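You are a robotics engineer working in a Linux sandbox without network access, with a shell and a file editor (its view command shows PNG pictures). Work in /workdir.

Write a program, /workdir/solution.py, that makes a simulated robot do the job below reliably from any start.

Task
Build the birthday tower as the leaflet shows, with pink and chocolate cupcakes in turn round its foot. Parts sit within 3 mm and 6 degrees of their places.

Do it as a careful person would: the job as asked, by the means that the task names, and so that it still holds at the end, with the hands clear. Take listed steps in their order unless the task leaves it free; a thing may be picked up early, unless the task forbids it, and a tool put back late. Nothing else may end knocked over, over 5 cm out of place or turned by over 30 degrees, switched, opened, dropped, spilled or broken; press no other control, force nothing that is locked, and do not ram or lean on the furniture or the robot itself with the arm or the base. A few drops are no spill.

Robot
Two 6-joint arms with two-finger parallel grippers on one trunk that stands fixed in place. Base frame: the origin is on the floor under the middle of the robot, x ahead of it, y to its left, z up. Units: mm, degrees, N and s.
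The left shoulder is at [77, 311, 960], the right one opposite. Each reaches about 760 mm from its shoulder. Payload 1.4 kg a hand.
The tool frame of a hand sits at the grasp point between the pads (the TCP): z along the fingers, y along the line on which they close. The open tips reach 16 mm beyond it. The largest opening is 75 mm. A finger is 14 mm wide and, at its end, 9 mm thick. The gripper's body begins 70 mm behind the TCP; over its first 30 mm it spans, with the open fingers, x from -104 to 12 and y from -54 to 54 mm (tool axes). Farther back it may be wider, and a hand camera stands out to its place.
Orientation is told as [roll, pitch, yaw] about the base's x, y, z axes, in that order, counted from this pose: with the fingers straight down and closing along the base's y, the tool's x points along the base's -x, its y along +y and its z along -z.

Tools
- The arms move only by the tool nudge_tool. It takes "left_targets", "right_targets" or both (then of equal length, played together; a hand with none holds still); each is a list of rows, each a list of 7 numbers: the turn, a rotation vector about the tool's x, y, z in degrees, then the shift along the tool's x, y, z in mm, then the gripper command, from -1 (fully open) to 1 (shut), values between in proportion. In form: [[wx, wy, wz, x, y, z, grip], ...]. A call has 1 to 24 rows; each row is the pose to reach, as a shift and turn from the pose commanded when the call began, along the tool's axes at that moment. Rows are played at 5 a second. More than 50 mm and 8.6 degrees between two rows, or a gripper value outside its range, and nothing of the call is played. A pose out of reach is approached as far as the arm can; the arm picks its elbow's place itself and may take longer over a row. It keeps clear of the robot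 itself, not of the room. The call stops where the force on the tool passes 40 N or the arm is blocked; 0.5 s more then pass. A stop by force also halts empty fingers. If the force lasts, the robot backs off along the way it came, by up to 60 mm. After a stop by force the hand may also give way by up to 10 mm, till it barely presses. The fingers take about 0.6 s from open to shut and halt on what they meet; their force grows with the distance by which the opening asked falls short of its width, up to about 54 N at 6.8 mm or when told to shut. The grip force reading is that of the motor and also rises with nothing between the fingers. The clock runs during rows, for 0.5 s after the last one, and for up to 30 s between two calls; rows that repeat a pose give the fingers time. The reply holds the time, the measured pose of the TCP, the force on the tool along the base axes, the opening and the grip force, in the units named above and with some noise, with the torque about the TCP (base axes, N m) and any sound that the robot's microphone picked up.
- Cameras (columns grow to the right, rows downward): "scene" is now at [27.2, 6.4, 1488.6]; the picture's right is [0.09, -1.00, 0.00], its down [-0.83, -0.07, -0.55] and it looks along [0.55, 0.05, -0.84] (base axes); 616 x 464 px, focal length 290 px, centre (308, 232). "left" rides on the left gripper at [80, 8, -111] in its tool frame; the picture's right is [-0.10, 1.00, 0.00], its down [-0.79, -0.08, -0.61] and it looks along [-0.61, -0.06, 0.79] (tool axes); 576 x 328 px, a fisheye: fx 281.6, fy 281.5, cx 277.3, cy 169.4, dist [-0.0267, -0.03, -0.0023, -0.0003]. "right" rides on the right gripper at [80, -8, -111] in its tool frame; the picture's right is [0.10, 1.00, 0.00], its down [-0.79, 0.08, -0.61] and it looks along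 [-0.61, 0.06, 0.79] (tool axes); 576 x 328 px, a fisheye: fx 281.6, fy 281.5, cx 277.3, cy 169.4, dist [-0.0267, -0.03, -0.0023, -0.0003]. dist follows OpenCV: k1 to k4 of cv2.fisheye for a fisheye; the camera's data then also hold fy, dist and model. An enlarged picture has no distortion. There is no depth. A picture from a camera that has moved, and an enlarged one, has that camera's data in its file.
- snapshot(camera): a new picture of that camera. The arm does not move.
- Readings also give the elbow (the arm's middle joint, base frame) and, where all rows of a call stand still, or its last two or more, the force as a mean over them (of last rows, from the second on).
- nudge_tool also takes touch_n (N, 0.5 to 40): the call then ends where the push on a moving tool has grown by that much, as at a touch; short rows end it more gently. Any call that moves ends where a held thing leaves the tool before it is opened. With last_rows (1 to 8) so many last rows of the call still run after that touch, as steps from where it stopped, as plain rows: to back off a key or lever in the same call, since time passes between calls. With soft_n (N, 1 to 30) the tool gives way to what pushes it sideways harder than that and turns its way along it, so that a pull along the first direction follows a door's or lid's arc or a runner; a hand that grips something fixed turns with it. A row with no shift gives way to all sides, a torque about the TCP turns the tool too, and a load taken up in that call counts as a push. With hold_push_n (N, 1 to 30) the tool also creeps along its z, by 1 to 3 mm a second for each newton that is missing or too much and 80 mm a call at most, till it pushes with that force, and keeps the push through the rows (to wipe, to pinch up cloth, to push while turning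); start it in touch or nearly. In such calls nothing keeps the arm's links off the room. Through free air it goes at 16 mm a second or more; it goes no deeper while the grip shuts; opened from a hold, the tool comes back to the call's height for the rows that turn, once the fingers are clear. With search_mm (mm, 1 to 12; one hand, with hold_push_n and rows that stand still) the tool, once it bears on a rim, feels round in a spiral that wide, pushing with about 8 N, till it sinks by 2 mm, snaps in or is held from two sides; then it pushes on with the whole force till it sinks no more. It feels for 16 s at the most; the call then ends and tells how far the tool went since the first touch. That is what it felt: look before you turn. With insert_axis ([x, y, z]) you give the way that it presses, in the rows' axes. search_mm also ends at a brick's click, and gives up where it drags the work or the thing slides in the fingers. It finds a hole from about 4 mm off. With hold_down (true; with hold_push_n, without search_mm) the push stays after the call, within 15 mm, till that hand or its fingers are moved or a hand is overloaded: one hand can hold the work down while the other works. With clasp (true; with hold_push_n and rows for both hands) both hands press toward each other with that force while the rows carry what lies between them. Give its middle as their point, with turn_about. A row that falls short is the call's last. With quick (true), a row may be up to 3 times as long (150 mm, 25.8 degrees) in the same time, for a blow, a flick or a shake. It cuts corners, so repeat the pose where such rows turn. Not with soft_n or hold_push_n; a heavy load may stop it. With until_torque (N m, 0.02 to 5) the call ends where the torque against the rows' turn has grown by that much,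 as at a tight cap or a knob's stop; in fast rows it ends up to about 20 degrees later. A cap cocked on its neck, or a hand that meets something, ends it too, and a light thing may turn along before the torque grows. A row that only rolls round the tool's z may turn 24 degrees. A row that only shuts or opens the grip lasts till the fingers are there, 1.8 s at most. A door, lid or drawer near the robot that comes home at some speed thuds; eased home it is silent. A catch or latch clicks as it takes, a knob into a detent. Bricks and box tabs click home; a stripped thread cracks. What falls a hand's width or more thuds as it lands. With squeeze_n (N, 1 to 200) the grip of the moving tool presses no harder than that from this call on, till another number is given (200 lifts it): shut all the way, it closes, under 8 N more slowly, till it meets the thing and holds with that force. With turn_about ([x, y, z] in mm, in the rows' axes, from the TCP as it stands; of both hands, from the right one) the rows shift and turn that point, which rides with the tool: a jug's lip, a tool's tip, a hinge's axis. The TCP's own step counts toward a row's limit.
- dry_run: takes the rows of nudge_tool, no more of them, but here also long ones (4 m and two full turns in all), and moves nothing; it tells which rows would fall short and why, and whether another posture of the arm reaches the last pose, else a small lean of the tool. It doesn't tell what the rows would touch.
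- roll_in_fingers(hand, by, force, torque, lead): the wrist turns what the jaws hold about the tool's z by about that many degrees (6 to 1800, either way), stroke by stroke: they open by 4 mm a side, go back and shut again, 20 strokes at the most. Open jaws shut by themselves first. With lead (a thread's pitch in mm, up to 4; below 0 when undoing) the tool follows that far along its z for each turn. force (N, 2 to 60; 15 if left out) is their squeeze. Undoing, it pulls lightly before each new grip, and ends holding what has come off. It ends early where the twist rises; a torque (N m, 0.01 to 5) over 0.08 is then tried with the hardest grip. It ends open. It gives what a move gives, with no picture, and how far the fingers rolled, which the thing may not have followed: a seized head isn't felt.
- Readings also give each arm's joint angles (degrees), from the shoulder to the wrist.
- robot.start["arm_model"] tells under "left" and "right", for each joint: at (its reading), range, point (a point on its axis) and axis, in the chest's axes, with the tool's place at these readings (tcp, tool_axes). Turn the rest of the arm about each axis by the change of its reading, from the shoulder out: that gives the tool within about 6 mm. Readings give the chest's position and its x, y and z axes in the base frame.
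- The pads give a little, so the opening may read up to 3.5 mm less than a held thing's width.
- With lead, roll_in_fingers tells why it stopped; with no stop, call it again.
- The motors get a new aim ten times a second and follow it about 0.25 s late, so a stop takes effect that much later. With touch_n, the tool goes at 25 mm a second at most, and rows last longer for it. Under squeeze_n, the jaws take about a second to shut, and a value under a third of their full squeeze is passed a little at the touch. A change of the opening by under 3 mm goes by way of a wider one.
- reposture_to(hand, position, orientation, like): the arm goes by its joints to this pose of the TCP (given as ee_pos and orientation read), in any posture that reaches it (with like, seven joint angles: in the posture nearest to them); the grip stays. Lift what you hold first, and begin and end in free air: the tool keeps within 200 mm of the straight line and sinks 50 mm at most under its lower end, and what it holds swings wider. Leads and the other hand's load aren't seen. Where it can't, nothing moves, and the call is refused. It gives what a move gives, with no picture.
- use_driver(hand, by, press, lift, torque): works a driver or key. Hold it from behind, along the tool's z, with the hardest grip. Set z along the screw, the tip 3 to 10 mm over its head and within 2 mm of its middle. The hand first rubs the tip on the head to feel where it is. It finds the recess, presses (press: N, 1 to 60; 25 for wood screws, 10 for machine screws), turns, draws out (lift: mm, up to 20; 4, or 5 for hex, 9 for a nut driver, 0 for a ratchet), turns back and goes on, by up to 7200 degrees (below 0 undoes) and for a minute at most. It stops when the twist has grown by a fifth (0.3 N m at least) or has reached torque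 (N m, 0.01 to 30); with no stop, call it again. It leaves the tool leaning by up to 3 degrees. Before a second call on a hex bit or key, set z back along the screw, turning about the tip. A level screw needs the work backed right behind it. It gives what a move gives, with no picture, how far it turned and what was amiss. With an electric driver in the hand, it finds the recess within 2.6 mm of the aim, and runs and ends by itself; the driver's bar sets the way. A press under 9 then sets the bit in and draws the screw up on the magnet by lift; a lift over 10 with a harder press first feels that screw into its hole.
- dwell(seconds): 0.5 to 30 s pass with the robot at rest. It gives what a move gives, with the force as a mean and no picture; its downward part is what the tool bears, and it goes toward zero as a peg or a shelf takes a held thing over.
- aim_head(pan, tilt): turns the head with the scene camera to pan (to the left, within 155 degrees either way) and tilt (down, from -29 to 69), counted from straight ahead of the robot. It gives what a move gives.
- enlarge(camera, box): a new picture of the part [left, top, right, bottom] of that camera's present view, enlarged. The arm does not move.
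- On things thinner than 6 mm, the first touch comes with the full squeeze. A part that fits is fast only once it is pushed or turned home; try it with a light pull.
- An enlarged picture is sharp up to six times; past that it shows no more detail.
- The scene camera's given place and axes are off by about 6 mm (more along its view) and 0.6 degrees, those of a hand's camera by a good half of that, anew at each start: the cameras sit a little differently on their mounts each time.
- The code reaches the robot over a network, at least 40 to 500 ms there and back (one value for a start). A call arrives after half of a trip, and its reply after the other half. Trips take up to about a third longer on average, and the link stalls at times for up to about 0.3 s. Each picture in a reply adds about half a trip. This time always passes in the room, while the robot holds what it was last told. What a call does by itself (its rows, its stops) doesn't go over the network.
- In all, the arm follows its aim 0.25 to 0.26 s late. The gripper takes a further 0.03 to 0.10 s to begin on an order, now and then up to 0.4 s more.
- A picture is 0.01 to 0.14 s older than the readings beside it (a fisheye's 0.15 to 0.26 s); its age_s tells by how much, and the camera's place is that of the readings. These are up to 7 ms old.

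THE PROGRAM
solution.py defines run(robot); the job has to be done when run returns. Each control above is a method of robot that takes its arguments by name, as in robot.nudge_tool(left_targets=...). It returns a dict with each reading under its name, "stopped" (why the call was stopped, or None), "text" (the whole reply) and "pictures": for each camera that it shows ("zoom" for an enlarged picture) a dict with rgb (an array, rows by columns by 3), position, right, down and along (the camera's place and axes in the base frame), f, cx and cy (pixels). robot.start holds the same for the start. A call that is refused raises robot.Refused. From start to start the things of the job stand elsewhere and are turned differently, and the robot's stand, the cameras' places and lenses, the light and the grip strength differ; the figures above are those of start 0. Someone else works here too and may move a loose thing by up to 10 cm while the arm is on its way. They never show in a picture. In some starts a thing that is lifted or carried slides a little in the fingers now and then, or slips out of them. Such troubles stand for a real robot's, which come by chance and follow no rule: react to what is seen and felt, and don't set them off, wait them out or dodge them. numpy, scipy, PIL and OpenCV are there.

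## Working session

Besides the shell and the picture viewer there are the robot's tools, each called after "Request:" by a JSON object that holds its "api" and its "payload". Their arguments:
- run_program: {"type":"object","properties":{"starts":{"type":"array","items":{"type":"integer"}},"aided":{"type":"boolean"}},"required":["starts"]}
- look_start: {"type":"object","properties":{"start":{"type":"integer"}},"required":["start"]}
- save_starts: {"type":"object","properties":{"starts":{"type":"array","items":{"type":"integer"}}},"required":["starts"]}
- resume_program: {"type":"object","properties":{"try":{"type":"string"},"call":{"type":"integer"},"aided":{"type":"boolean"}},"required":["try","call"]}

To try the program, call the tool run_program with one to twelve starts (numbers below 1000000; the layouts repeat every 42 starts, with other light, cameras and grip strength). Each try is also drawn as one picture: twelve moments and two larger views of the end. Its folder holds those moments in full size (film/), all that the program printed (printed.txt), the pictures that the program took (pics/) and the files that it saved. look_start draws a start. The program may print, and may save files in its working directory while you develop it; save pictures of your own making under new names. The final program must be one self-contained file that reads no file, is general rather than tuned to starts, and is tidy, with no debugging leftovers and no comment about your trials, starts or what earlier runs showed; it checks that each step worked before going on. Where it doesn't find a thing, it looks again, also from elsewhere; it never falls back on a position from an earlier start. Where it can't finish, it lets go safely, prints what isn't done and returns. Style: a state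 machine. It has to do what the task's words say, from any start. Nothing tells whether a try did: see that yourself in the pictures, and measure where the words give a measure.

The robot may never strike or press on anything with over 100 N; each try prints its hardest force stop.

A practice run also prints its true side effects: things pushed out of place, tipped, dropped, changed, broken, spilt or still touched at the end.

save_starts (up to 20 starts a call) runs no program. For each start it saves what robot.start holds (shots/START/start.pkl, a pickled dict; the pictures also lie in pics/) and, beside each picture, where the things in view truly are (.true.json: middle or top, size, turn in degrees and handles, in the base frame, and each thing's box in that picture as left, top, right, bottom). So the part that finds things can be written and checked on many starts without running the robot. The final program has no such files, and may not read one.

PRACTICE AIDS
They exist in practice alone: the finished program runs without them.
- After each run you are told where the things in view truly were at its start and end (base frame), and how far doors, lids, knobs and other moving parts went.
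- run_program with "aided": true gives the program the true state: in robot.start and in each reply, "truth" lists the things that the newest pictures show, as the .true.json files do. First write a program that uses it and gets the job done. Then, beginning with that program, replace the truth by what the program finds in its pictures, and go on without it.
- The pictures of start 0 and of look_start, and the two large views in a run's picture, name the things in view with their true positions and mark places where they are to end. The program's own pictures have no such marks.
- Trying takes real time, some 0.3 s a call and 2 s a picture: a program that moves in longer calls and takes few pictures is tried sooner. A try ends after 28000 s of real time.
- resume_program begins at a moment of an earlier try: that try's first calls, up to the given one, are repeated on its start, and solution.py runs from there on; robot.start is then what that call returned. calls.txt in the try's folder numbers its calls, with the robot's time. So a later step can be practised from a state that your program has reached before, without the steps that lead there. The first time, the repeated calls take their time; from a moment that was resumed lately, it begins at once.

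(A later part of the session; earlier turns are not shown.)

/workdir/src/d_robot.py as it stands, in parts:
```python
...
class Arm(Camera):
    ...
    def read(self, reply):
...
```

View /workdir/tmp/o.png

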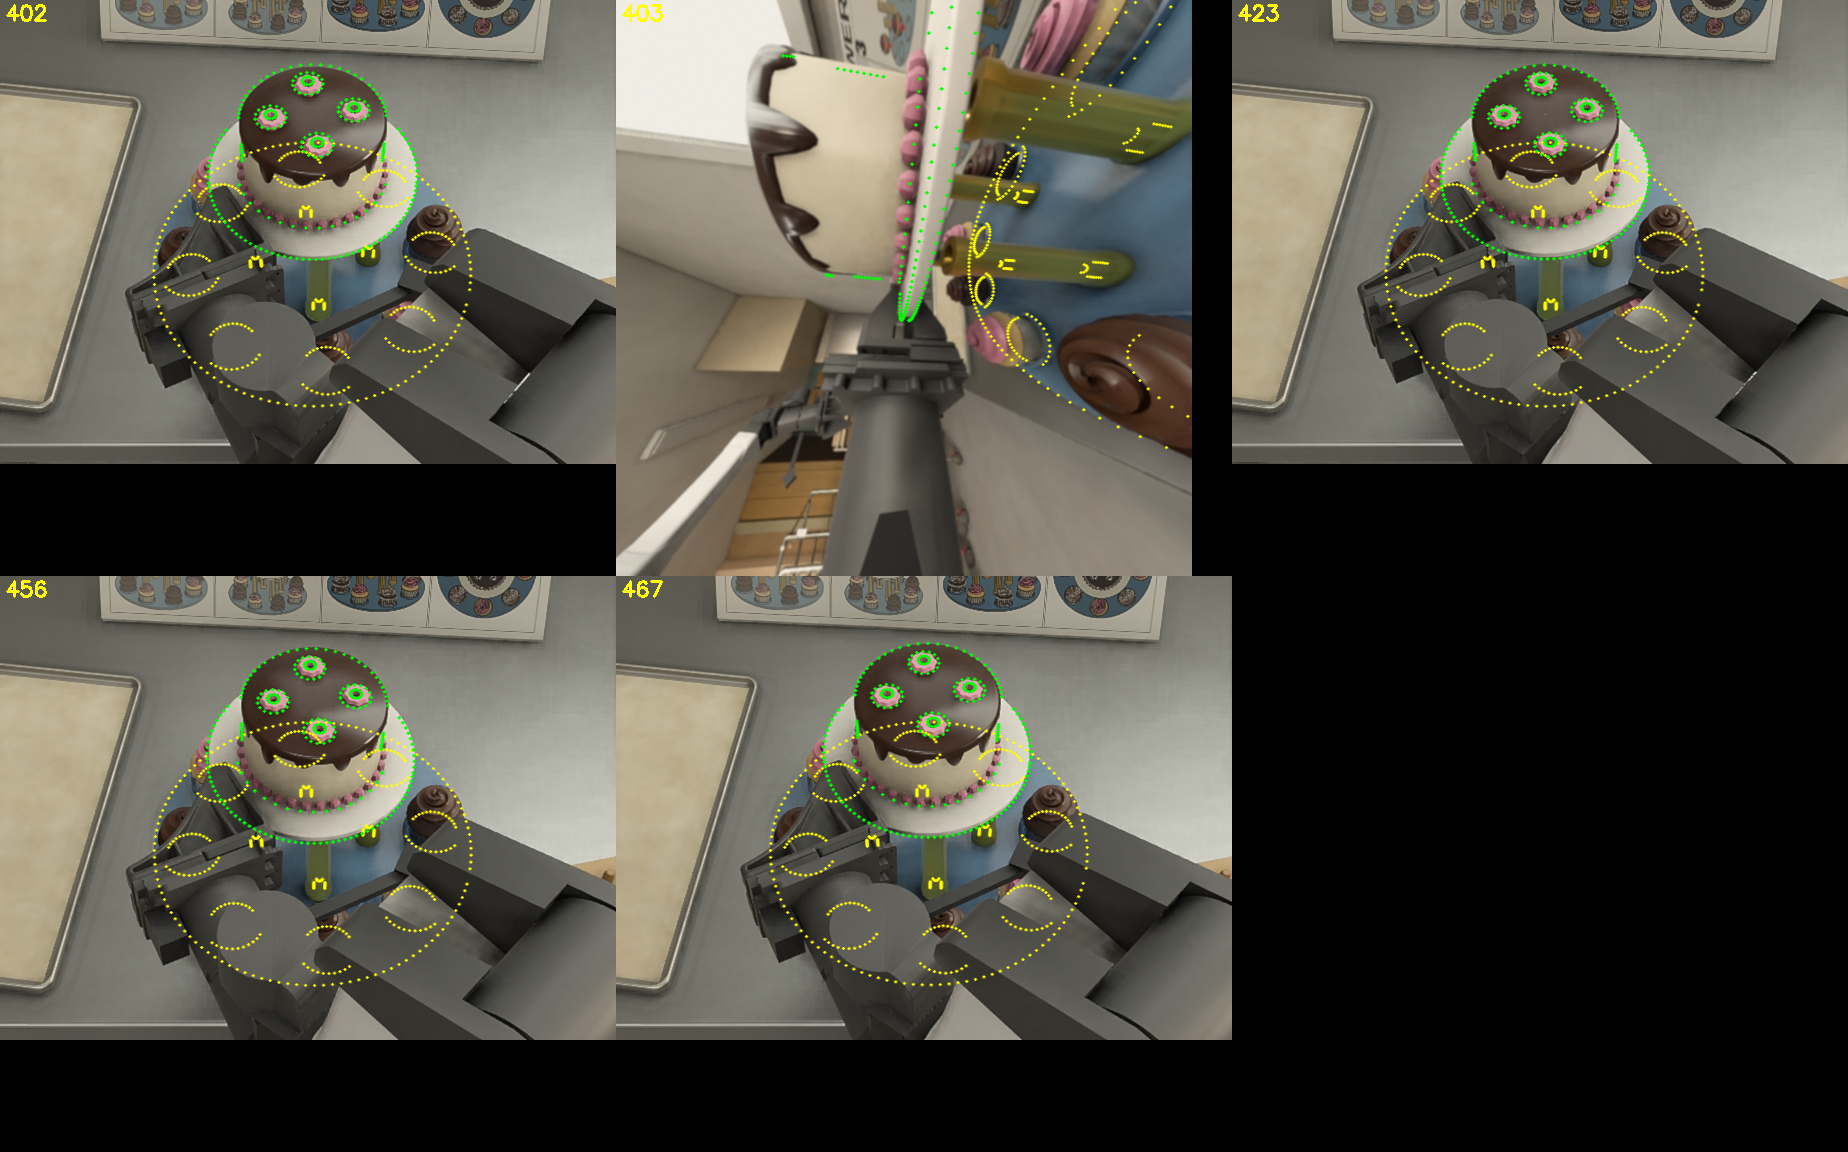

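```bash
cd /workdir; python - <<'EOF'
import glob,re
for f in sorted(glob.glob('runs/03[1-9]_start*/notes.txt')+glob.glob('runs/04[0-4]_start*/notes.txt')):
    L=open(f).read().split('\n');out=[];on=False
    for l in L:
        if 'STATE fetch_cake' in l:on=True
        if 'plan candle' in l:on=False
        if not on:continue
        p=l.split(None,2)
        if len(p)<3:continue
        t=p[2]
        if t.startswith('stand scene'):out.append('S'+t.split()[2])
        if t.startswith('carry'):out.append('c'+t.split()[1])
        if t.startswith('insert'):out.append(re.sub(r'\s+',' ',t[7:]))
        if t.startswith('placed'):out.append('P'+t.split()[1])
    if out:print(f[5:-10],' '.join(out)[:170])
EOF
```

```text
031_start1 S0.28
031_start10 S0.92 [1.46 0.24 0.91] [-0.28 0.36 -0.05] P0.96
031_start11 S0.96 [1.15 0.71 2.17] [-0.14 0.43 -0.05] P0.94
031_start4 S0.94 [2.21 0.05 1.46] [ 0. 0.42 -0.02] P0.98
031_start6 S0.96 [0.65 0.21 1.95] [-0.36 0.76 -0.34] P0.97
031_start7 S0.96 [1.17 0.21 1.93] [-0.08 0.79 -0.32] P0.92
031_start8 S0.92 [ 0.9 -0.16 1.96] [-0.29 0.38 -0.17] P0.95
037_start1 c6.14 S0.91 [2.49 0.43 3.83] [-0.2 1.48 -0.27] P0.96
037_start10 c1.72 S0.99 [ 0.86 -0.15 1.33] [-0.42 0.61 -0.03] P0.94
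037_start13 c4.18 S0.3 c1.7 S0.28 c1.72 S0.22 c2.26 S0.19
037_start14 c6.4 S0.98 [1.61 0.22 0.67] [-0.14 0.5 0.2 ] P0.93
037_start15 c4.08 S0.98 [0.36 0.07 3.15] [-0.38 0.44 -0.5 ] P0.96
037_start16 c0.13 S0.99 [1.43 0.45 2.53] [0.06 0.75 0.07] P0.93
037_start5 c4.08 S0.98 [1.16 0.21 1.68] [-0.18 0.4 -0.41] P0.94
043_start13 c3.74 S0.32 [0.38 0.96 3.13] [0.09 0.21 0.05] P0.82
043_start17 c6.23 S0.99 [2.54 0.47 0.94] [-0.49 0.08 -0.01] P0.97
043_start18 c4.03 S0.97 [0.3 1.36 3.42] [-0.53 0.49 -0.31] P0.95
043_start19 c4.08 S0.98 [1.06 0.29 1.24] [-0.32 0.45 0.12] P0.96
043_start2 c4.08 S0.98 [2.47 0.82 3.15] [-0.7 0.99 -0.03] P0.94
044_start44 c4.08 S0.96 [1.36 0.51 3.07] [-0.73 0.97 -0.34] P0.96
044_start46 c6.23 S0.98 [0.37 0.02 1.66] [-0.17 0.35 0.07] P0.97
044_start47 c4.08 S0.99 [1.53 0.59 2.62] [-0.57 0.66 -0.03] P0.96
044_start48 c4.08 c4.08 S0.98 [2.1 0.82 1.11] [-0.32 0.07 -0.12] P0.97
044_start49 c6.4 S0.96 [2.12 0.07 2.09] [-0.38 0.94 0.04] P0.94
044_start51 c3.08 S0.45 [2.04 1.68 4.74] [-0.59 0.77 0.13] S0.47 c2.18 S0.42 [0.9 2.1 4.59] [-1.19 1.25 -0.03] S0.51 [1.57 2.15 5.08] [-0.98 1.41 0.16] S0.45 [ 1.16 2.94 11.37] [-2.5
044_start55 c2.88 S0.98 [1.12 0.11 2.17] [-0.07 0.22 -0.02] P0.92
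```

```bash
cd /workdir; for s in 46 48; do echo == $s; sed -n '/DROP candle/,$p' runs/044_start$s/notes.txt | grep -E "DROP|SETBACK|plan|part|fallen|gap|carry |insert |placed|put back|trouble|held " | cut -c1-170 | head -48; done
```

```text
== 46
450 878 DROP candle [ 390.51 -307.16  894.08]
453 882 SETBACK emulated slip
464 892 fallen (0.81, 0.81, [396.0, -263.0, 762.0], 0) (0.8, 0.8, [402.0, -167.0, 762.0], 0) (0.8, 0.8, [399.0, -215.0, 762.0], 0) (0.54, 0.21, [445.0, 119.0, 762.0], 0) 
466 910 fallen
468 922 fallen (0.56, 0.2, [523.0, -62.0, 762.0], 0) (0.52, 0.19, [510.0, -85.0, 762.0], 0) (0.53, 0.13, [565.0, -66.0, 770.0], 94)
470 933 fallen (0.89, 0.89, [401.0, -327.0, 747.0], 93)
470 933 plan candle [ 400.66 -327.19  746.51] 2 -1.26 60.0
471 946 SETBACK the right arm finds no clear way
481 954 fallen (0.81, 0.81, [399.0, -215.0, 762.0], 0) (0.8, 0.8, [402.0, -167.0, 762.0], 0) (0.8, 0.8, [396.0, -263.0, 762.0], 0) (0.61, 0.16, [453.0, 121.0, 762.0], 0) 
483 974 fallen
485 987 fallen (0.52, 0.17, [511.0, -72.0, 770.0], 94)
487 999 fallen (0.9, 0.9, [401.0, -327.0, 746.0], 93)
487 999 plan candle [ 400.51 -327.16  746.37] 2 -1.94 50.0
488 1011 SETBACK the right arm finds no clear way
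498 1020 fallen (0.81, 0.81, [396.0, -263.0, 762.0], 0) (0.8, 0.8, [399.0, -215.0, 762.0], 0) (0.79, 0.79, [402.0, -167.0, 762.0], 0) (0.56, 0.14, [515.0, 93.0, 762.0], 0
500 1036 fallen
502 1046 fallen (0.52, 0.19, [524.0, -61.0, 762.0], 0)
504 1056 fallen (0.83, 0.83, [400.0, -327.0, 747.0], 94)
504 1056 plan candle [ 400.09 -327.13  746.87] 2 -0.57 60.0
505 1068 SETBACK the right arm finds no clear way
515 1076 fallen (0.81, 0.81, [399.0, -215.0, 762.0], 0) (0.79, 0.79, [402.0, -167.0, 762.0], 0) (0.79, 0.79, [396.0, -263.0, 762.0], 0) (0.59, 0.14, [442.0, 119.0, 770.0]
517 1096 fallen
519 1109 fallen (0.57, 0.11, [584.0, -28.0, 770.0], 94) (0.52, 0.2, [512.0, -74.0, 770.0], 94)
521 1122 fallen (0.87, 0.87, [400.0, -328.0, 747.0], 93)
521 1122 plan candle [ 400.29 -328.05  746.61] 2 -0.92 70.0
522 1133 SETBACK the right arm finds no clear way
532 1141 fallen (0.8, 0.8, [399.0, -215.0, 762.0], 0) (0.8, 0.8, [396.0, -263.0, 762.0], 0) (0.77, 0.77, [402.0, -167.0, 762.0], 0) (0.53, 0.14, [453.0, 121.0, 762.0], 0)
534 1157 fallen
536 1165 fallen (0.54, 0.2, [523.0, -62.0, 762.0], 0) (0.56, 0.13, [563.0, -70.0, 770.0], 94)
538 1174 fallen (0.86, 0.86, [400.0, -327.0, 747.0], 93)
538 1174 plan candle [ 400.3  -327.45  746.57] 2 -2.19 50.0
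539 1183 SETBACK the right arm finds no clear way
549 1192 fallen (0.81, 0.81, [399.0, -215.0, 762.0], 0) (0.81, 0.81, [396.0, -263.0, 762.0], 0) (0.77, 0.77, [402.0, -167.0, 762.0], 0) (0.53, 0.14, [453.0, 121.0, 762.0]
551 1207 fallen
553 1216 fallen
555 1225 fallen (0.87, 0.87, [400.0, -328.0, 747.0], 94)
555 1225 plan candle [ 400.17 -327.86  746.87] 2 -1.93 60.0
559 1242 part 0.6 [-10.36   8.73   0.73  -0.16   0.09  13.43]
559 1242 plan candle [ 389.81 -319.13  747.6 ] 2 -1.24 60.0
562 1246 part 0.6 [-1.53  1.52  0.86 -0.17  0.1   0.55]
573 1266 SETBACK the right hand does not come to rest in its place
583 1275 fallen (0.81, 0.81, [399.0, -215.0, 762.0], 0) (0.8, 0.8, [396.0, -263.0, 762.0], 0) (0.79, 0.79, [402.0, -167.0, 762.0], 0) (0.52, 0.21, [445.0, 119.0, 762.0], 
585 1290 fallen (0.56, 0.14, [600.0, 25.0, 770.0], 94)
587 1298 fallen
589 1306 fallen (0.84, 0.84, [400.0, -327.0, 747.0], 93)
589 1306 plan candle [ 399.78 -326.97  746.8 ] 2 -1.94 60.0
593 1322 part 0.61 [-10.39   7.96   0.86  -0.19   0.11  13.67]
593 1322 plan candle [ 389.38 -319.01  747.66] 2 -1.09 60.0
== 48
429 794 DROP candle [ 401.     -7.97 1021.18]
432 798 SETBACK emulated slip
443 809 fallen (0.73, 0.73, [360.0, -272.0, 762.0], 0) (0.6, 0.13, [431.0, 68.0, 762.0], 0) (0.55, 0.16, [410.0, 98.0, 762.0], 0) (0.87, 0.87, [514.0, -261.0, 748.0], 94)
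443 809 plan candle [ 514.26 -260.76  747.56] 3 -0.03 75.0
444 826 SETBACK the right arm finds no clear way
450 826 fallen (0.74, 0.74, [360.0, -272.0, 762.0], 0) (0.57, 0.11, [431.0, 68.0, 762.0], 0) (0.87, 0.87, [514.0, -261.0, 748.0], 94)
450 826 plan candle [ 514.27 -260.79  747.57] 3 -0.02 75.0
451 842 SETBACK the right arm finds no clear way
457 842 fallen (0.74, 0.74, [360.0, -272.0, 762.0], 0) (0.57, 0.11, [431.0, 68.0, 762.0], 0) (0.87, 0.87, [514.0, -261.0, 748.0], 94)
457 842 plan candle [ 514.3  -260.8   747.57] 3 -0.32 70.0
460 864 trouble out of reach [-29.63  -6.31 -39.88  -1.43   8.47   0.2 ] 11 [  16.08   25.41  147.91  -40.33   94.38 -110.27]
460 864 SETBACK the right arm was held up: out of reach
461 865 trouble out of reach [-30.93  -6.01 -40.58  -1.33   9.16   0.3 ] 2 [  16.1    25.83  148.01  -41.5    94.68 -110.39]
471 877 fallen (0.77, 0.77, [360.0, -272.0, 762.0], 0) (0.76, 0.76, [364.0, -225.0, 762.0], 0) (0.57, 0.11, [431.0, 68.0, 762.0], 0) (0.87, 0.87, [514.0, -261.0, 748.0], 
471 877 plan candle [ 514.31 -260.84  747.61] 3 -0.51 70.0
475 902 part 0.87 [-1.17 -1.77  0.73  0.15  0.14 -0.48]
478 908 trouble out of reach [-29.44  -1.81 -38.82   1.21   6.78   0.2 ] 6 [  20.14   37.92  117.04    8.03  107.69 -110.51]
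478 908 SETBACK the right arm was held up: out of reach
479 910 trouble out of reach [-32.54  -1.91 -41.12   1.4    7.71   0.33] 2 [  20.19   37.89  116.96    7.34  108.22 -110.48]
489 921 fallen (0.77, 0.77, [380.0, -227.0, 762.0], 0) (0.73, 0.73, [372.0, -274.0, 762.0], 0) (0.6, 0.13, [431.0, 68.0, 762.0], 0) (0.89, 0.89, [514.0, -261.0, 748.0], 9
489 921 plan candle [ 514.43 -260.76  747.58] 3 -0.78 75.0
493 948 part 0.9 [-1.06 -1.21  0.22  0.12  0.12 -0.29]
504 968 SETBACK the right hand does not come to rest in its place
515 982 fallen (0.71, 0.71, [357.0, -250.0, 762.0], 0) (0.84, 0.84, [514.0, -261.0, 748.0], 94)
515 982 plan candle [ 514.48 -260.98  747.76] 3 -0.94 70.0
519 1006 part 0.9 [-1.81 -1.82  0.29  0.23  0.22 -0.68]
527 1021 trouble out of reach [-31.07  -4.72 -33.85  -0.34   7.82   0.5 ] 4 [  17.49   37.18  132.94  -22.44   99.19 -109.92]
527 1021 SETBACK the right arm was held up: out of reach
528 1022 trouble out of reach [-35.17  -8.72 -36.85  -0.81   8.99   0.22] 2 [  17.82   37.24  132.75  -23.56   99.15 -109.85]
538 1034 fallen (0.7, 0.7, [357.0, -250.0, 762.0], 0) (0.7, 0.7, [350.0, -298.0, 762.0], 0) (0.86, 0.86, [514.0, -262.0, 748.0], 94)
538 1034 plan candle [ 514.45 -261.71  747.77] 3 -1.52 50.0
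539 1051 SETBACK the right arm finds no clear way
545 1051 fallen (0.73, 0.73, [357.0, -250.0, 762.0], 0) (0.71, 0.71, [350.0, -298.0, 762.0], 0) (0.84, 0.84, [515.0, -262.0, 748.0], 94)
545 1051 plan candle [ 514.64 -261.59  747.83] 3 -0.72 50.0
546 1070 SETBACK the right arm finds no clear way
552 1070 fallen (0.74, 0.74, [357.0, -250.0, 762.0], 0) (0.7, 0.7, [350.0, -298.0, 762.0], 0) (0.87, 0.87, [514.0, -262.0, 748.0], 94)
552 1070 plan candle [ 514.4  -261.83  747.78] 3 -1.65 50.0
553 1086 SETBACK the right arm finds no clear way
559 1086 fallen (0.71, 0.71, [357.0, -250.0, 762.0], 0) (0.71, 0.71, [350.0, -299.0, 762.0], 0) (0.87, 0.87, [514.0, -262.0, 748.0], 94)
559 1086 plan candle [ 514.46 -261.82  747.79] 3 -1.25 75.0
560 1098 SETBACK the right arm finds no clear way
566 1098 fallen (0.76, 0.76, [357.0, -250.0, 762.0], 0) (0.71, 0.71, [350.0, -299.0, 762.0], 0) (0.86, 0.86, [514.0, -262.0, 748.0], 94)
566 1098 plan candle [ 514.4  -261.91  747.78] 3 -1.61 50.0
567 1111 SETBACK the right arm finds no clear way
573 1111 fallen (0.74, 0.74, [357.0, -250.0, 762.0], 0) (0.7, 0.7, [350.0, -299.0, 762.0], 0) (0.55, 0.17, [422.0, 67.0, 762.0], 0) (0.87, 0.87, [514.0, -262.0, 748.0], 9
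573 1111 plan candle [ 514.39 -261.95  747.83] 3 -1.34 75.0
574 1123 SETBACK the right arm finds no clear way
580 1123 fallen (0.76, 0.76, [357.0, -250.0, 762.0], 0) (0.71, 0.71, [350.0, -299.0, 762.0], 0) (0.86, 0.86, [514.0, -262.0, 748.0], 94)
```

```bash
cd /workdir; ls; wc -l src/*.py; cat mk.sh; cat src/g_job.py
```

```text
__pycache__
dev.py
devlib.py
ed.py
fit0.py
fitm.py
geo.py
mk.sh
mont.py
old
pics
runs
shots
solution.py
src
start0
t1.py
t2.py
t3.py
tmp
   172 src/a_geom.py
   184 src/b_view.py
    74 src/base0.py
   251 src/c_models.py
   274 src/d_robot.py
    65 src/e_find.py
   286 src/f_space.py
   696 src/g_job.py
    18 src/x_cal.py
    94 src/x_dev.py
    60 src/x_exp1.py
    14 src/x_exp2.py
    42 src/x_fric.py
     6 src/x_skip.py
    34 src/x_sq.py
     2 src/x_t.py
  2272 total
cd /workdir && cat src/[a-k]_*.py src/x_dev.py $1 > solution.py && python -m py_compile solution.py && python -m pyflakes solution.py 2>/dev/null | grep -v -e redefinition -e experiment
# ---------------------------------------------------------------- the job

STANDOFF = 50.0         # an empty hand pauses this far back along its fingers
CAKE_STANDOFF = 72.0
HOVER = 12.0            # a carried part pauses this far over the mouth of its seat
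SQUEEZE = -3.0          # the least merit that a grip may have when no better one is left
SECTOR = 62.0           # rings this far round from the arm's side of the stand are in easy reach


def backed(pose, distance=STANDOFF):
    return pose + -distance * pose.R[:, 2]


def withdrawn(tool, kind):
    """Where the open hand is clear of the part that it has set down."""
    return tool @ Pose([-25, 0, 0]) if kind is CAKE else backed(tool)


def levelled(tool):
    """The same tool pose with one finger straight over the other."""
    return Pose(tool.p, swing(tool.R[:, 1] * np.sign(tool.R[2, 1])) @ tool.R)


def pitch_on(held):
    """How far the fingers lean forward when the part that they hold like this is upright."""
    return np.degrees(np.arctan2(-held.R[0, 2], -held.R[2, 2]))


def holds(kind, fallen=False):
    """The ways to grip a part, as lists of tool poses in its frame that differ only in heading."""
    if kind is CAKE:
        return [[Pose(UP * kind.waist, lean(heading, pitch, roll)) @ Pose([-66.5, 0, 0]) for heading in range(0, 360, 5)]
                for roll in (90, -90) for pitch in range(60, 86, 5)]
    depth = max(5 if kind.soft else 2, fallen * (17 - 0.9 * (kind.lying @ (UP * kind.waist))[2]))
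    return [[Pose(UP * kind.waist, lean(heading, pitch)) @ Pose(-depth * UP) for heading in range(0, 360, 9)]
            for pitch in ([*range(50, 76, 5), *range(-55, -29, 5)] if fallen else range(20, 51, 5))]


def awkwardness(arm, tools):
    """Small costs for a hand twisted out of the arm's plane, a straight elbow, and a pose that has failed."""
    p, R = np.array([tool.p for tool in tools]), np.array([tool.R for tool in tools])
    headings = bearing(np.where(abs(R[:, 2:, 1]) > 0.7, R[..., 2], np.cross(R[..., 1], UP)))
    cost = 0.02 * abs(wrap(headings - bearing(p - arm.base))) + 0.1 * np.clip(65 - arm.solve(p, R)[0][:, 2], 0, 40)
    for failed in arm.shunned:
        cost += 2 * (norm(p - failed.p, axis=1) < 90) * (norm(rotvec(R @ failed.R.T), axis=1) < 12)
    return cost


class Job:
    """The state machine: each state is a method that returns the next one."""

    PATIENCE = 70       # states that may pass without another part being seated

    def __init__(self, robot):
        self.robot, self.gauge, self.pans = robot, Gauge(), cycle((0, 10, -10))
        self.arms = {name: Arm(robot, self.gauge, name) for name in ('left', 'right')}
        self.layout, self.scene, self.berth, self.parked = Layout(self.gauge), None, None, set()
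        self.step, self.arm, self.turning = STEPS[0], None, None
        self.part = self.seat = self.hold = self.held = None
        self.aligned = 0    # how often the stand was turned to suit the cake
        self.strikes = 0    # setbacks with the part that is in the hand

    def run(self, state=None):
        state, most, idle = state or self.survey, 0, 0
        while state and idle < self.PATIENCE:
            try:
                mark(self, state)
                state = state()
            except (Setback, self.robot.Refused) as setback:
                print(f'Setback: {setback}.')
                note('SETBACK', setback)
                state = self.survey if state == self.recover else self.recover
            seated = len(self.layout.seated(*STEPS))
            most, idle = max(most, seated), 0 if seated > most else idle + 1
        self.finish()

    # ---- moves

    def travel(self, arm, goal):
        balls = hand_balls(arm.gap)
        if self.held and arm is self.arm:
            balls = np.r_[balls, self.part.balls(self.held)]
        way, margin = route(arm, goal, balls, self.layout.airspace())
        self.parked.discard(arm)
        arm.move(*way, speed=70 if margin < 10 else 130 if self.held else 200)

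    def park(self, *arms):
        for arm in arms:
            side = np.sign(arm.base[1])
            pose, laden = Pose([240, 540 * side, 1020], lean(45 * side, 15)), self.held and arm is self.arm
            if arm not in self.parked and not arm.load:
                if self.layout.fixtures:
                    self.travel(arm, pose)
                if not laden:
                    arm.rehome(pose)
                self.parked.add(arm)

    def use(self, name):
        self.park(*(arm for arm in self.arms.values() if arm.name != name))
        self.arm = self.arms[name]
        return self.arm

    def face(self, arm, centre, heading, pitch, height, distance):
        """Takes the hand to a clear pose like this one before a point; False if there is none."""
        side = np.sign(arm.base[1])
        poses = [Pose(centre * [1, 1, 0] + UP * (height + rise) - (distance + back) * radial(heading + twist),
                      lean(heading + twist, pitch))
                 for twist in (0, 15 * side, 30 * side) for back in range(0, 180, 20) for rise in (0, 30, 60)]
        clear, room = assess(arm, np.array([pose.p for pose in poses]), np.array([pose.R for pose in poses]),
                             hand_balls(arm.gap), self.layout.blocks())
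        fit = np.flatnonzero((clear > 40) & (room > 8))
        if len(fit):
            self.travel(arm, poses[fit[0]])
        return len(fit) > 0

    # ---- looks

    def missing(self, kind):
        """How many parts of a kind are neither seated, nor seen, nor in the hand."""
        return len(self.layout.vacant(kind)) - len(self.layout.loose(kind)) - bool(self.held and self.part.kind is kind)

    def find_loose(self, view, kind, upset):
        """Adds the missing parts that a view shows as they were laid out or, if need be, anywhere and anyhow."""
        layout, missing, fallen = self.layout, self.missing(kind), []
        places = WORKSPACE[norm((WORKSPACE - self.gauge.stand().p)[:, :2], axis=1) > STAND_RADIUS + 10]
        found = spot(view, kind, places + UP * kind.rest) if missing else []
        if missing and layout.fixtures and (upset or len(found) < missing):
            if kind is CAKE:
                fallen = spot(view, kind, np.r_[layout.floor() + UP * kind.plunge, layout.seat(kind, 0).p + grid(20, 4)])
            else:
                fallen = spot(view, kind, layout.floor()) + spot(view, kind, layout.floor(), fallen=True)
            note('fallen', *[(round(s.share, 2), round(s.met.mean(), 2), s.pose.p.round().tolist(), round(s.pose.tilt)) for s in fallen])
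            for sighting in fallen:
                sighting.share = min(sighting.share - 0.1, sighting.met.mean() + 0.1)
        note('survey', kind.name, missing, *[(round(s.share, 2), s.pose.p.round().tolist()) for s in found])
        for sighting in distinct(view, kind, [s for s in found + fallen if layout.is_new(s.pose @ kind.middle)])[:missing]:
            pose = sighting.pose if sighting in fallen else upright(*sighting.pose.p[:2], kind.rest, sighting.pose.yaw)
            layout.parts.append(Part(kind, pose, upset=sighting in fallen))

    def sight_stand(self, camera, view, reach=0, turns=(0,)):
        """Fits the stand near where it is believed to be, and learns from the fit."""
        guess, slack, model = self.gauge.stand(), [30, 30, 30, 6, 6, 10], self.layout.among_seated(stand_model)
        self.layout.hide(view, self.layout.loose(*STEPS))
        guesses = sweep(view, model, guess, reach, 4, turns, 4) if reach else [guess]
        sighting = best_sighting(view, model, guesses, slack, (20, 14, 10, 8, 6, 4, 3) if reach else (10, 7, 5))
        sighting = Sighting(view, model, sighting.pose, slack)
        note('stand', camera.name, sighting.share, guess.step_to(sighting.pose))
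        if sighting.share < 0.45:
            raise Setback('the stand is not where it was')
        camera.learn_stand(sighting)
        return sighting.pose

    def find_stand(self, view):
        """Finds the stand in the head's view, wherever it has got to."""
        known, doubt = self.gauge.stand(), 21 if self.layout.seated(*STEPS) else 45
        stand = spot_stand(view, self.layout.among_seated(stand_model), known.yaw, doubt)
        if not stand:
            raise Setback('the stand is not to be seen')
        note('survey stand', stand.share, known.step_to(stand.pose))
        if norm((stand.pose.p - known.p)[:2]) > 6 or abs(wrap(stand.pose.yaw - known.yaw)) > 2:
            self.gauge.shift_stand(stand.pose, 50)
        self.scene.learn_stand(stand)
        view.pose = self.scene.eye()

    # ---- states

    def survey(self):
        """Finds the stand and the loose parts with the head's camera, and checks the seated ones."""
        layout = self.layout
        self.park(*self.arms.values())
        if not layout.fixtures:
            self.robot.aim_head(pan=next(self.pans), tilt=55)
            self.scene = Camera(self.robot, self.gauge, 'scene', self.robot.snapshot(camera='scene')['pictures']['scene'])
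        view = self.scene.panorama()
        self.find_stand(view)
        if self.held:
            hide_arm(view, self.arm)
            view.cover(self.part.kind.hull(self.arm.pose @ self.held))
        layout.parts = [part for part in layout.parts if part.seat is None or not layout.is_gone(view, part)]
        upset = [kind for kind in STEPS if self.missing(kind) or any(part.upset for part in layout.loose(kind))]
        layout.parts = layout.seated(*STEPS)
        for kinds in ((PILLAR, CAKE, CANDLE), (PINK, CHOCOLATE)):
            layout.hide(view, layout.parts)
            for kind in kinds:
                self.find_loose(view, kind, kind in upset)
                if not layout.fixtures and self.missing(kind) and (self.strikes < 3 or not layout.loose(kind)):
                    raise Setback(f'a {kind.name} is not to be seen')
        if not self.part and all(map(layout.loose, STEPS)):
            layout.note_fixtures(view, View(self.scene.lens, view.pose, self.scene.cast))
            note('counter', layout.fixtures['counter'])
            self.berth = layout.berth()
        if self.held:
            return self.carry
        if not self.arms['right'].calibrated:
            return self.calibrate
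        return self.search if self.step and self.missing(self.step) else self.choose

    def calibrate(self):
        """Shows the stand to a hand's camera from several sides, and from over the hand's parts."""
        arm = self.use(next(name for name, arm in self.arms.items() if not arm.calibrated))
        centre, side = self.gauge.stand().p, np.sign(arm.base[1])
        parts = np.mean([part.pose.p for part in self.layout.parts if part.kind.hand == arm.name], 0)
        ahead, across = bearing(centre - arm.base), bearing(centre - parts)
        views = [(ahead, 20, 910, 60), (ahead - 45 * side, 35, 880, 60), (ahead + 40 * side, 30, 890, 60),
                 (ahead, 20, 860, 190), (across, 20, 910, 230)]
        for index, view in enumerate(views):
            if self.face(arm, centre, *view):
                self.sight_stand(arm, arm.look(centre, 125), 24 if index else 48, (0,) if index else range(-6, 7, 3))
            if not index and not arm.learn_fingers():
                raise Setback(f'the {arm.name} fingertips do not stand out')
        arm.calibrated = True
        note(self.gauge.state)
        return self.survey if self.arms['right'].calibrated else self.calibrate

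    def search(self):
        """Looks with the hands' cameras where the head cannot see; ends the job if no part is left to go on with."""
        kind, stand = self.step, self.gauge.stand().p
        for name in sorted(self.arms, key=lambda name: name != kind.hand):
            side = np.sign(self.arms[name].base[1])
            for centre in stand + [[110, 50 * side, 0], [200, 280 * side, 0], [0, 280 * side, 0]]:
                if self.missing(kind) and self.face(self.use(name), centre, bearing(centre - self.arm.base), 5, 960, 170):
                    view = self.arm.look(centre, 260)
                    self.layout.hide(view, self.layout.parts)
                    self.find_loose(view, kind, True)
        return self.choose if self.layout.loose(kind) else None

    def choose(self):
        """Decides on the next move of the leaflet's steps; after each step all is looked over."""
        layout = self.layout
        kind = next((kind for kind in STEPS if layout.vacant(kind)), None)
        if kind is not self.step or kind and not layout.loose(kind):
            self.step = kind
            return self.survey
        if kind is None:
            return None
        self.turning = None if layout.strays(*STEPS) else self.plan_turn(kind)
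        self.use('left' if self.turning else kind.hand)
        if self.turning:
            return self.turn
        self.plan_transfer(kind)
        return self.fetch_cake if kind is CAKE else self.fetch

    def ring_angles(self, rings):
        """How far round these rings lie from the side of the stand that faces the left arm."""
        stand = self.gauge.stand()
        return wrap(stand.yaw + bearing(rings) - bearing(self.arms['left'].base - stand.p))

    def plan_turn(self, kind):
        """The empty ring by which to move the stand and the angle to turn it by, if that is called for."""
        layout = self.layout
        rings = np.concatenate([flavour.seats[layout.vacant(flavour)] for flavour in (PINK, CHOCOLATE)])
        angles = self.ring_angles(rings)
        handles = np.flatnonzero(abs(angles) <= SECTOR + 8)
        if not len(handles):
            return None
        if kind is PILLAR:
            if layout.seated(PILLAR) or norm(self.berth - self.gauge.stand().p) < 35:
                return None
            return rings[abs(angles).argmin()], 0.0
        wanted = self.ring_angles(kind.seats[layout.vacant(kind)])
        if len(rings) == 1 and layout.loose(CAKE):
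            turns = [goal - angles[0] for goal in range(-45, 46, 5)]
            *worth, now = (plan[0] for plan in self.plan_cake(*turns, 0))
            eased = np.convolve(np.pad(worth, 2, 'wrap'), np.ones(5) / 5, 'valid') - 0.003 * np.abs(turns)
            self.aligned += 1
            if now < eased.max() - 0.7 * self.aligned or abs(angles[0]) > SECTOR:
                return rings[0], turns[eased.argmax()]
< truncated lines 307-463 >
...parts)
            if any(s.share > 0.6 for flavour in (PINK, CHOCOLATE) for s in spot(view, flavour, part.pose.p + grid(80, 4))):
                raise Setback('another cupcake has been put beside it')
        tool = part.pose @ self.hold
        arm.move(backed(tool, 12), tool, speed=70)
        arm.settle(tool, tolerance=1.0)
        arm.set_gap(0, kind.squeeze)
        if kind.soft:
            arm.wait()
        note('gap', arm.gap, arm.pose.step_to(tool))
        if not arm.grips(kind):
            raise Setback(f'the fingers missed the {kind.name}')
        held = arm.pose.inv() @ part.pose
        self.take(held + [0, -(held @ (UP * kind.waist))[1], 0])
        arm.move(arm.pose + UP * kind.lift, speed=50)
        return self.put_back if kind.soft and part.fallen else self.carry

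    def fetch_cake(self):
        """Slips the fingers along the rim of the cake's plate, pinches it and lifts the cake."""
        arm, part, dip = self.arm, self.part, -self.hold.R[2, 2]
        gap = 14 + 60 * dip
        arm.set_gap(gap)
        self.travel(arm, backed(part.pose @ self.hold, CAKE_STANDOFF))
        view = arm.look(arm.pose @ [35, 0, 55], 80)
        sighting = best_sighting(view, cake_model, sweep(view, cake_model, part.pose, 12, 2), [4, 4, 3, 0.3, 0.3, 0.5], (12, 8, 5, 3))
        note('part', sighting.share, part.pose.step_to(sighting.pose))
        if sighting.share < 0.45:
            raise Setback('the cake is not where it was')
        part.pose = Pose(sighting.pose.p, part.pose.R)
        tool = part.pose @ self.hold + UP * -14 * dip
        arm.move(backed(tool, CAKE_STANDOFF - 3), tool, speed=60)
        arm.settle(tool, tolerance=1.2)
        arm.set_gap(0)
        note('closing', arm.gap, tool.step_to(arm.pose))
        if not arm.grips(CAKE):
            raise Setback('the fingers missed the plate')
        self.take(levelled(self.hold).inv())
        arm.load = CAKE_WEIGHT, self.held @ CAKE.middle
        arm.move(tool + UP * 60, speed=30)
        note('lifted', arm.gap, tool.step_to(arm.pose), arm.sag)
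        return self.carry

    def sight_held(self, view):
        """Finds how the part sits in the fingers now; it may have slid or swung between them."""
        arm, kind, tool = self.arm, self.part.kind, self.arm.pose
        if not arm.grips(kind):
            raise Setback(f'the {kind.name} slipped out')
        model = gripped(kind.model, self.held, arm.gap / kind.width if kind.soft else 1)
        axes, droop = np.kron(np.eye(2), tool.R), 4 if kind is CAKE else 0.8

        def slack(slide, turn):
            return axes @ np.diag(np.square([slide, 0.6, slide, droop, turn, droop])) @ axes.T

        sighting = Sighting(view, model, tool, slack(1, 1.5), (12, 8, 5, 3, 2))
        note('held', sighting.share, tool.step_to(sighting.pose) @ axes, arm.gap)
        if sighting.share < 0.75 or norm(sighting.pose.p - tool.p) > 2:
            guesses = sweep(view, model, tool, 16, 2, range(-42, 43, 3), 5, tool.R[:, [2, 0, 1]])
            slid = best_sighting(view, model, guesses + [sighting.pose], slack(3, 4), (12, 8, 5, 3, 2))
            note('slid', slid.share, tool.step_to(slid.pose) @ axes)
            sighting = slid if slid.share > sighting.share + 0.06 else sighting
        if sighting.share < 0.4:
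            raise Setback(f'the {kind.name} is not to be seen in the fingers')
        # The picture tells the part's direction far better than its distance, and slides go downward.
        ray, shift = (tool.p - view.pose.p) / norm(tool.p - view.pose.p), sighting.pose.p - tool.p
        firmness = ray / np.square([1, 1, 1 + norm(np.cross(shift, ray))])
        seen = sighting.pose + -ray * (firmness @ shift) / (firmness @ ray + 0.08)
        note('in hand', tool.step_to(seen))
        self.held = tool.inv() @ seen @ self.held

    def is_askew(self):
        """Whether a cupcake is held so that the hand would have no room, or its camera no view of the ring."""
        return self.part.kind.soft and not 0 < pitch_on(self.held) < 58

    def carry(self):
        """Brings the part over its seat, or over another if that has no room, with the hand on the best side."""
        kind, layout = self.part.kind, self.layout
        if self.is_askew():
            return self.put_back
        for least, index in product((SQUEEZE, 2 * SQUEEZE), sorted(layout.vacant(kind), key=lambda seat: seat != self.seat)):
            seat = layout.seat(kind, index)
            tools = [seat @ upright(0, 0, 0, yaw) @ self.held.inv() for yaw in range(0, 360, 90 if kind is CAKE else 2)]
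            worth, cost = self.rate_places(kind, tools, layout.blocks())
            best = (worth - cost + 3 * np.minimum(worth, 0)).argmax()
            note('carry', worth[best], cost[best])
            if worth[best] > least:
                self.seat = index
                self.travel(self.arm, tools[best] + UP * (kind.plunge + HOVER))
                return self.insert
        raise Setback(f'held like this, the {kind.name} has no room at its seat')

    def sight_seat(self, view):
        """Where the seat is, as a view of the hand's camera shows it."""
        arm, kind, layout = self.arm, self.part.kind, self.layout
        view.cover(kind.hull(arm.pose @ self.held))
        if kind is CANDLE:
            cake = layout.seated(CAKE)[0]
            model = layout.among_seated(cake_model, cake.pose, *layout.seated(PILLAR, PINK, CHOCOLATE, CAKE))
            support = Sighting(view, model, layout.pose(cake), [3, 3, 2, 0.4, 0.4, 3], (12, 8, 5, 3, 2))
            note('cake', support.share, layout.pose(cake).step_to(support.pose))
            support = support.pose
        else:
            support = self.sight_stand(arm, view)
        return arm.eye() @ view.pose.inv() @ support @ Pose(kind.seats[self.seat])

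    def sight_cake(self):
        """Finds the carried cake and the stand under it with the head's camera; returns the seat."""
        arm, tool = self.arm, self.arm.pose
        if not arm.grips(CAKE):
            raise Setback('the cake slipped out')
        view, model = self.scene.look(self.gauge.stand().p + UP * 60, 150), gripped(cake_model, self.held)
        hide_arm(view, arm)
        guesses = sweep(view, model, tool, 16, 2, range(-21, 22, 3))
        sighting = best_sighting(view, model, guesses, [9, 9, 0.05, 2, 2, 9])
        note('above', sighting.share, tool.step_to(sighting.pose))
        if sighting.share < 0.45:
            raise Setback('the cake is not to be seen in the fingers')
        self.held = tool.inv() @ sighting.pose @ self.held
        view.cover(CAKE.hull(tool @ self.held))
        try:
            self.sight_stand(self.scene, view)
        except Setback:
            self.check_pillars()
        return view.pose @ self.scene.eye().inv() @ self.layout.seat(CAKE, 0)

    def check_pillars(self):
        """Looks under the carried cake with the hand's camera, for when the arm hides the stand from the head."""
        view = self.arm.look(self.gauge.stand().p + UP * 60, 110)
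        shares = [Sighting(view, pillar_model, self.layout.pose(pillar), [3, 3, 2, 0.5, 0.5, 3], (12, 8, 5, 3, 2)).share
                  for pillar in self.layout.seated(PILLAR)]
        note('pillars', np.array(shares))
        if np.median(shares) < 0.45:
            raise Setback('the pillars are not where they were')

    def insert(self):
        """Lines the part up with its seat as a camera shows both, and sets it down."""
        arm, kind, bias = self.arm, self.part.kind, ORIGIN
        for detour in (None, None, 180, 0, 90):
            if kind is CAKE:
                seat = self.sight_cake()
            else:
                view = arm.look(arm.pose @ self.held.p, 70)
                self.sight_held(view)
                if self.is_askew():
                    return self.put_back
                before, seat = self.sight_grip(view), self.sight_seat(view)
            pose = arm.pose @ self.held
            note('seat', pose.p - seat.p, pose.tilt)
            turn = seat.R @ rot(UP * 90 * round(wrap(pose.yaw - seat.yaw) / 90)) if kind is CAKE else swing(pose.R[:, 2]) @ pose.R
            target = Pose(seat.p, turn) @ self.held.inv()
            if detour is not None:
                # A cupcake that the rim of its ring has tipped leans toward the ring's middle.
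                tipped = kind.soft and pose.tilt > 4
                bias = bias + 2 * radial(bearing(pose.R[:, 2])) if tipped else 2 * radial(bearing(target.R[:, 2]) + detour)
            aim, tip = target + bias, self.held @ (UP * kind.bodies[0][1])
            arm.move(aim + UP * (kind.plunge + 3), speed=50)
            arm.settle(aim + UP * (kind.plunge + 2.2), tip, 0.7)
            arm.move(aim + UP * (-1 if kind.soft else -3), speed=22, free=False)
            miss = arm.pose @ tip - target @ tip
            note('insert', miss, arm.pose.step_to(target)[3:])
            if miss[2] < 0.45 * kind.plunge and norm(miss[:2]) < 4.5:
                if kind is CAKE:
                    return self.release
                after = self.sight_grip(arm.look(arm.pose @ self.held.p, 70))
                note('grip', before, after)
                if after[0] > before[0] - 0.2 and after[1] - before[1] < 0.35 * kind.plunge:
                    return self.release
            arm.move(arm.pose + UP * (kind.plunge + HOVER - miss[2]), speed=40, free=False)
        raise Setback(f'the {kind.name} does not go into its seat')

    def sight_grip(self, view):
        """How well the held part shows where it should, and how far it has ridden up in the fingers."""
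        kind, tool = self.part.kind, self.arm.pose
        model = gripped(sunk(kind.model), self.held, self.arm.gap / kind.width if kind.soft else 1)
        sighting = Sighting(view, model, tool, [0.7, 0.7, 4, 2, 2, 0.5], (12, 8, 5, 3, 2))
        return sighting.share, (sighting.pose.p - tool.p)[2]

    def let_go(self):
        """Opens the fingers and draws them back; returns where the part was left."""
        arm, kind = self.arm, self.part.kind
        if arm.load:
            arm.load, arm.sag = None, np.zeros(6)
        arm.relax()
        arm.set_gap(kind.gaps[1])
        pose, self.held = arm.pose @ self.held, None
        return pose

    def release(self):
        """Lets go, draws back and checks how the part stands."""
        arm, part, kind, layout = self.arm, self.part, self.part.kind, self.layout
        seat = layout.seat(kind, self.seat)
        pose = seat @ upright(0, 0, 0, 90 * round(wrap(self.let_go().yaw - seat.yaw) / 90))
        part.seat, part.pose = self.seat, self.gauge.stand().inv() @ pose
        layout.parts.append(part)
        arm.move(withdrawn(arm.pose, kind), speed=50)
        view = (self.scene if kind is CAKE else arm).look(pose @ kind.middle, max(70, 1.5 * kind.radius))
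        if kind is CAKE:
            hide_arm(view, arm)
        sighting = Sighting(view, sunk(kind.model) if kind.soft else kind.model, pose, [3, 3, 1.5, 2, 2, 5], (12, 8, 5, 3, 2))
        note('placed', sighting.share, pose.step_to(sighting.pose))
        if sighting.share < 0.55:
            astray = best_sighting(view, kind.model, sweep(view, kind.model, pose + UP * 3, 16, 2), [8, 8, 4, 8, 8, 10])
            note('astray', astray.share, pose.step_to(astray.pose))
            if astray.share > max(sighting.share + 0.15, 0.5) and norm(astray.pose.p - pose.p) > 4:
                print(f'The {kind.name} does not sit in its place and is gripped again.')
                part.seat, part.pose, part.upset = None, astray.pose, True
            elif sighting.share < 0.35:
                raise Setback(f'the {kind.name} is not to be seen in its place')
        return self.choose

    def resting_places(self):
        """Tool poses that set the held part down where it came from or, a cupcake, on a free spot of the tray."""
        part, held = self.part, self.held
        if part.kind is CAKE:
            return [part.pose @ self.hold]
        if not part.kind.soft:
            return [part.pose @ upright(0, 0, 0, yaw) @ held.inv() for yaw in range(0, 360, 10)]
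        # Set down with a lean, a cupcake rights itself.
        pitch, blocks = np.clip(pitch_on(held), -30, 48), self.layout.blocks()
        rise = 17 * abs(np.sin(np.radians(pitch_on(held) - pitch)))
        spots = sorted(self.layout.spots, key=lambda spot: -clearance(np.r_[spot + UP * 50, 20][None], blocks))
        return [Pose(spot + UP * rise, lean(bearing(spot - self.arm.base) + twist, pitch)) @ Pose(-held.p)
                for spot in spots[:len(spots) - len(self.layout.loose(PINK, CHOCOLATE))] for twist in range(-60, 61, 10)]

    def put_back(self):
        """Sets the part in the hand down, to be gripped anew."""
        arm, part, kind, tools = self.arm, self.part, self.part.kind, self.resting_places()
        worth = merit(arm, [[tool, withdrawn(tool, kind), tool + UP * kind.lift] for tool in tools], kind.gaps, self.layout.blocks())
        tool = tools[(worth - awkwardness(arm, tools) - [0.01 * norm(tool.p - arm.base) for tool in tools]).argmax()]
        note('put back', tool.p, worth.max())
        self.travel(arm, tool + UP * max(kind.lift, 30))
        arm.move(tool + UP * (kind.plunge + 3), speed=50)
        with suppress(Setback):
            arm.settle(tool + UP * (kind.plunge + 2))
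            arm.move(tool + -UP, speed=22, free=False)
        part.pose = self.let_go()
        self.layout.parts.append(part)
        arm.move(withdrawn(arm.pose, kind), speed=50)
        return self.survey

    def recover(self):
        """Backs the hand out of the work, with what it still holds, so that all can be looked at anew."""
        arm = self.arm
        if self.held:
            arm.wait()
            if not arm.grips(self.part.kind):
                self.held = arm.load = None
        if arm and arm not in self.parked:
            arm.shunned.append(arm.pose)
            if not self.held:
                arm.set_gap(min(arm.gap + 14, arm.OPENING))
            at_plate = abs(arm.pose.R[2, 1]) > 0.7 and not self.held
            arm.move(withdrawn(arm.pose, CAKE) if at_plate else arm.pose + UP * 25, speed=50)
        self.strikes += 1
        if self.held and self.strikes % 2 == 0:
            return self.put_back
        return self.carry if self.held and self.part.kind is CAKE else self.survey

    def finish(self):
        """Sets down what is still held, clears the hands and tells what isn't done."""
        for arm in 2 * list(self.arms.values()):
            with suppress(Setback, self.robot.Refused):
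                if self.held:
                    self.put_back()
                self.park(arm)
        for kind in STEPS:
            if self.layout.vacant(kind):
                print(f'Not done: {len(self.layout.vacant(kind))} of {len(kind.seats)} ({kind.name}) not in place.')
        if not any(map(self.layout.vacant, STEPS)):
            print('The tower is built.')


def run(robot):
    Job(robot).run()
```

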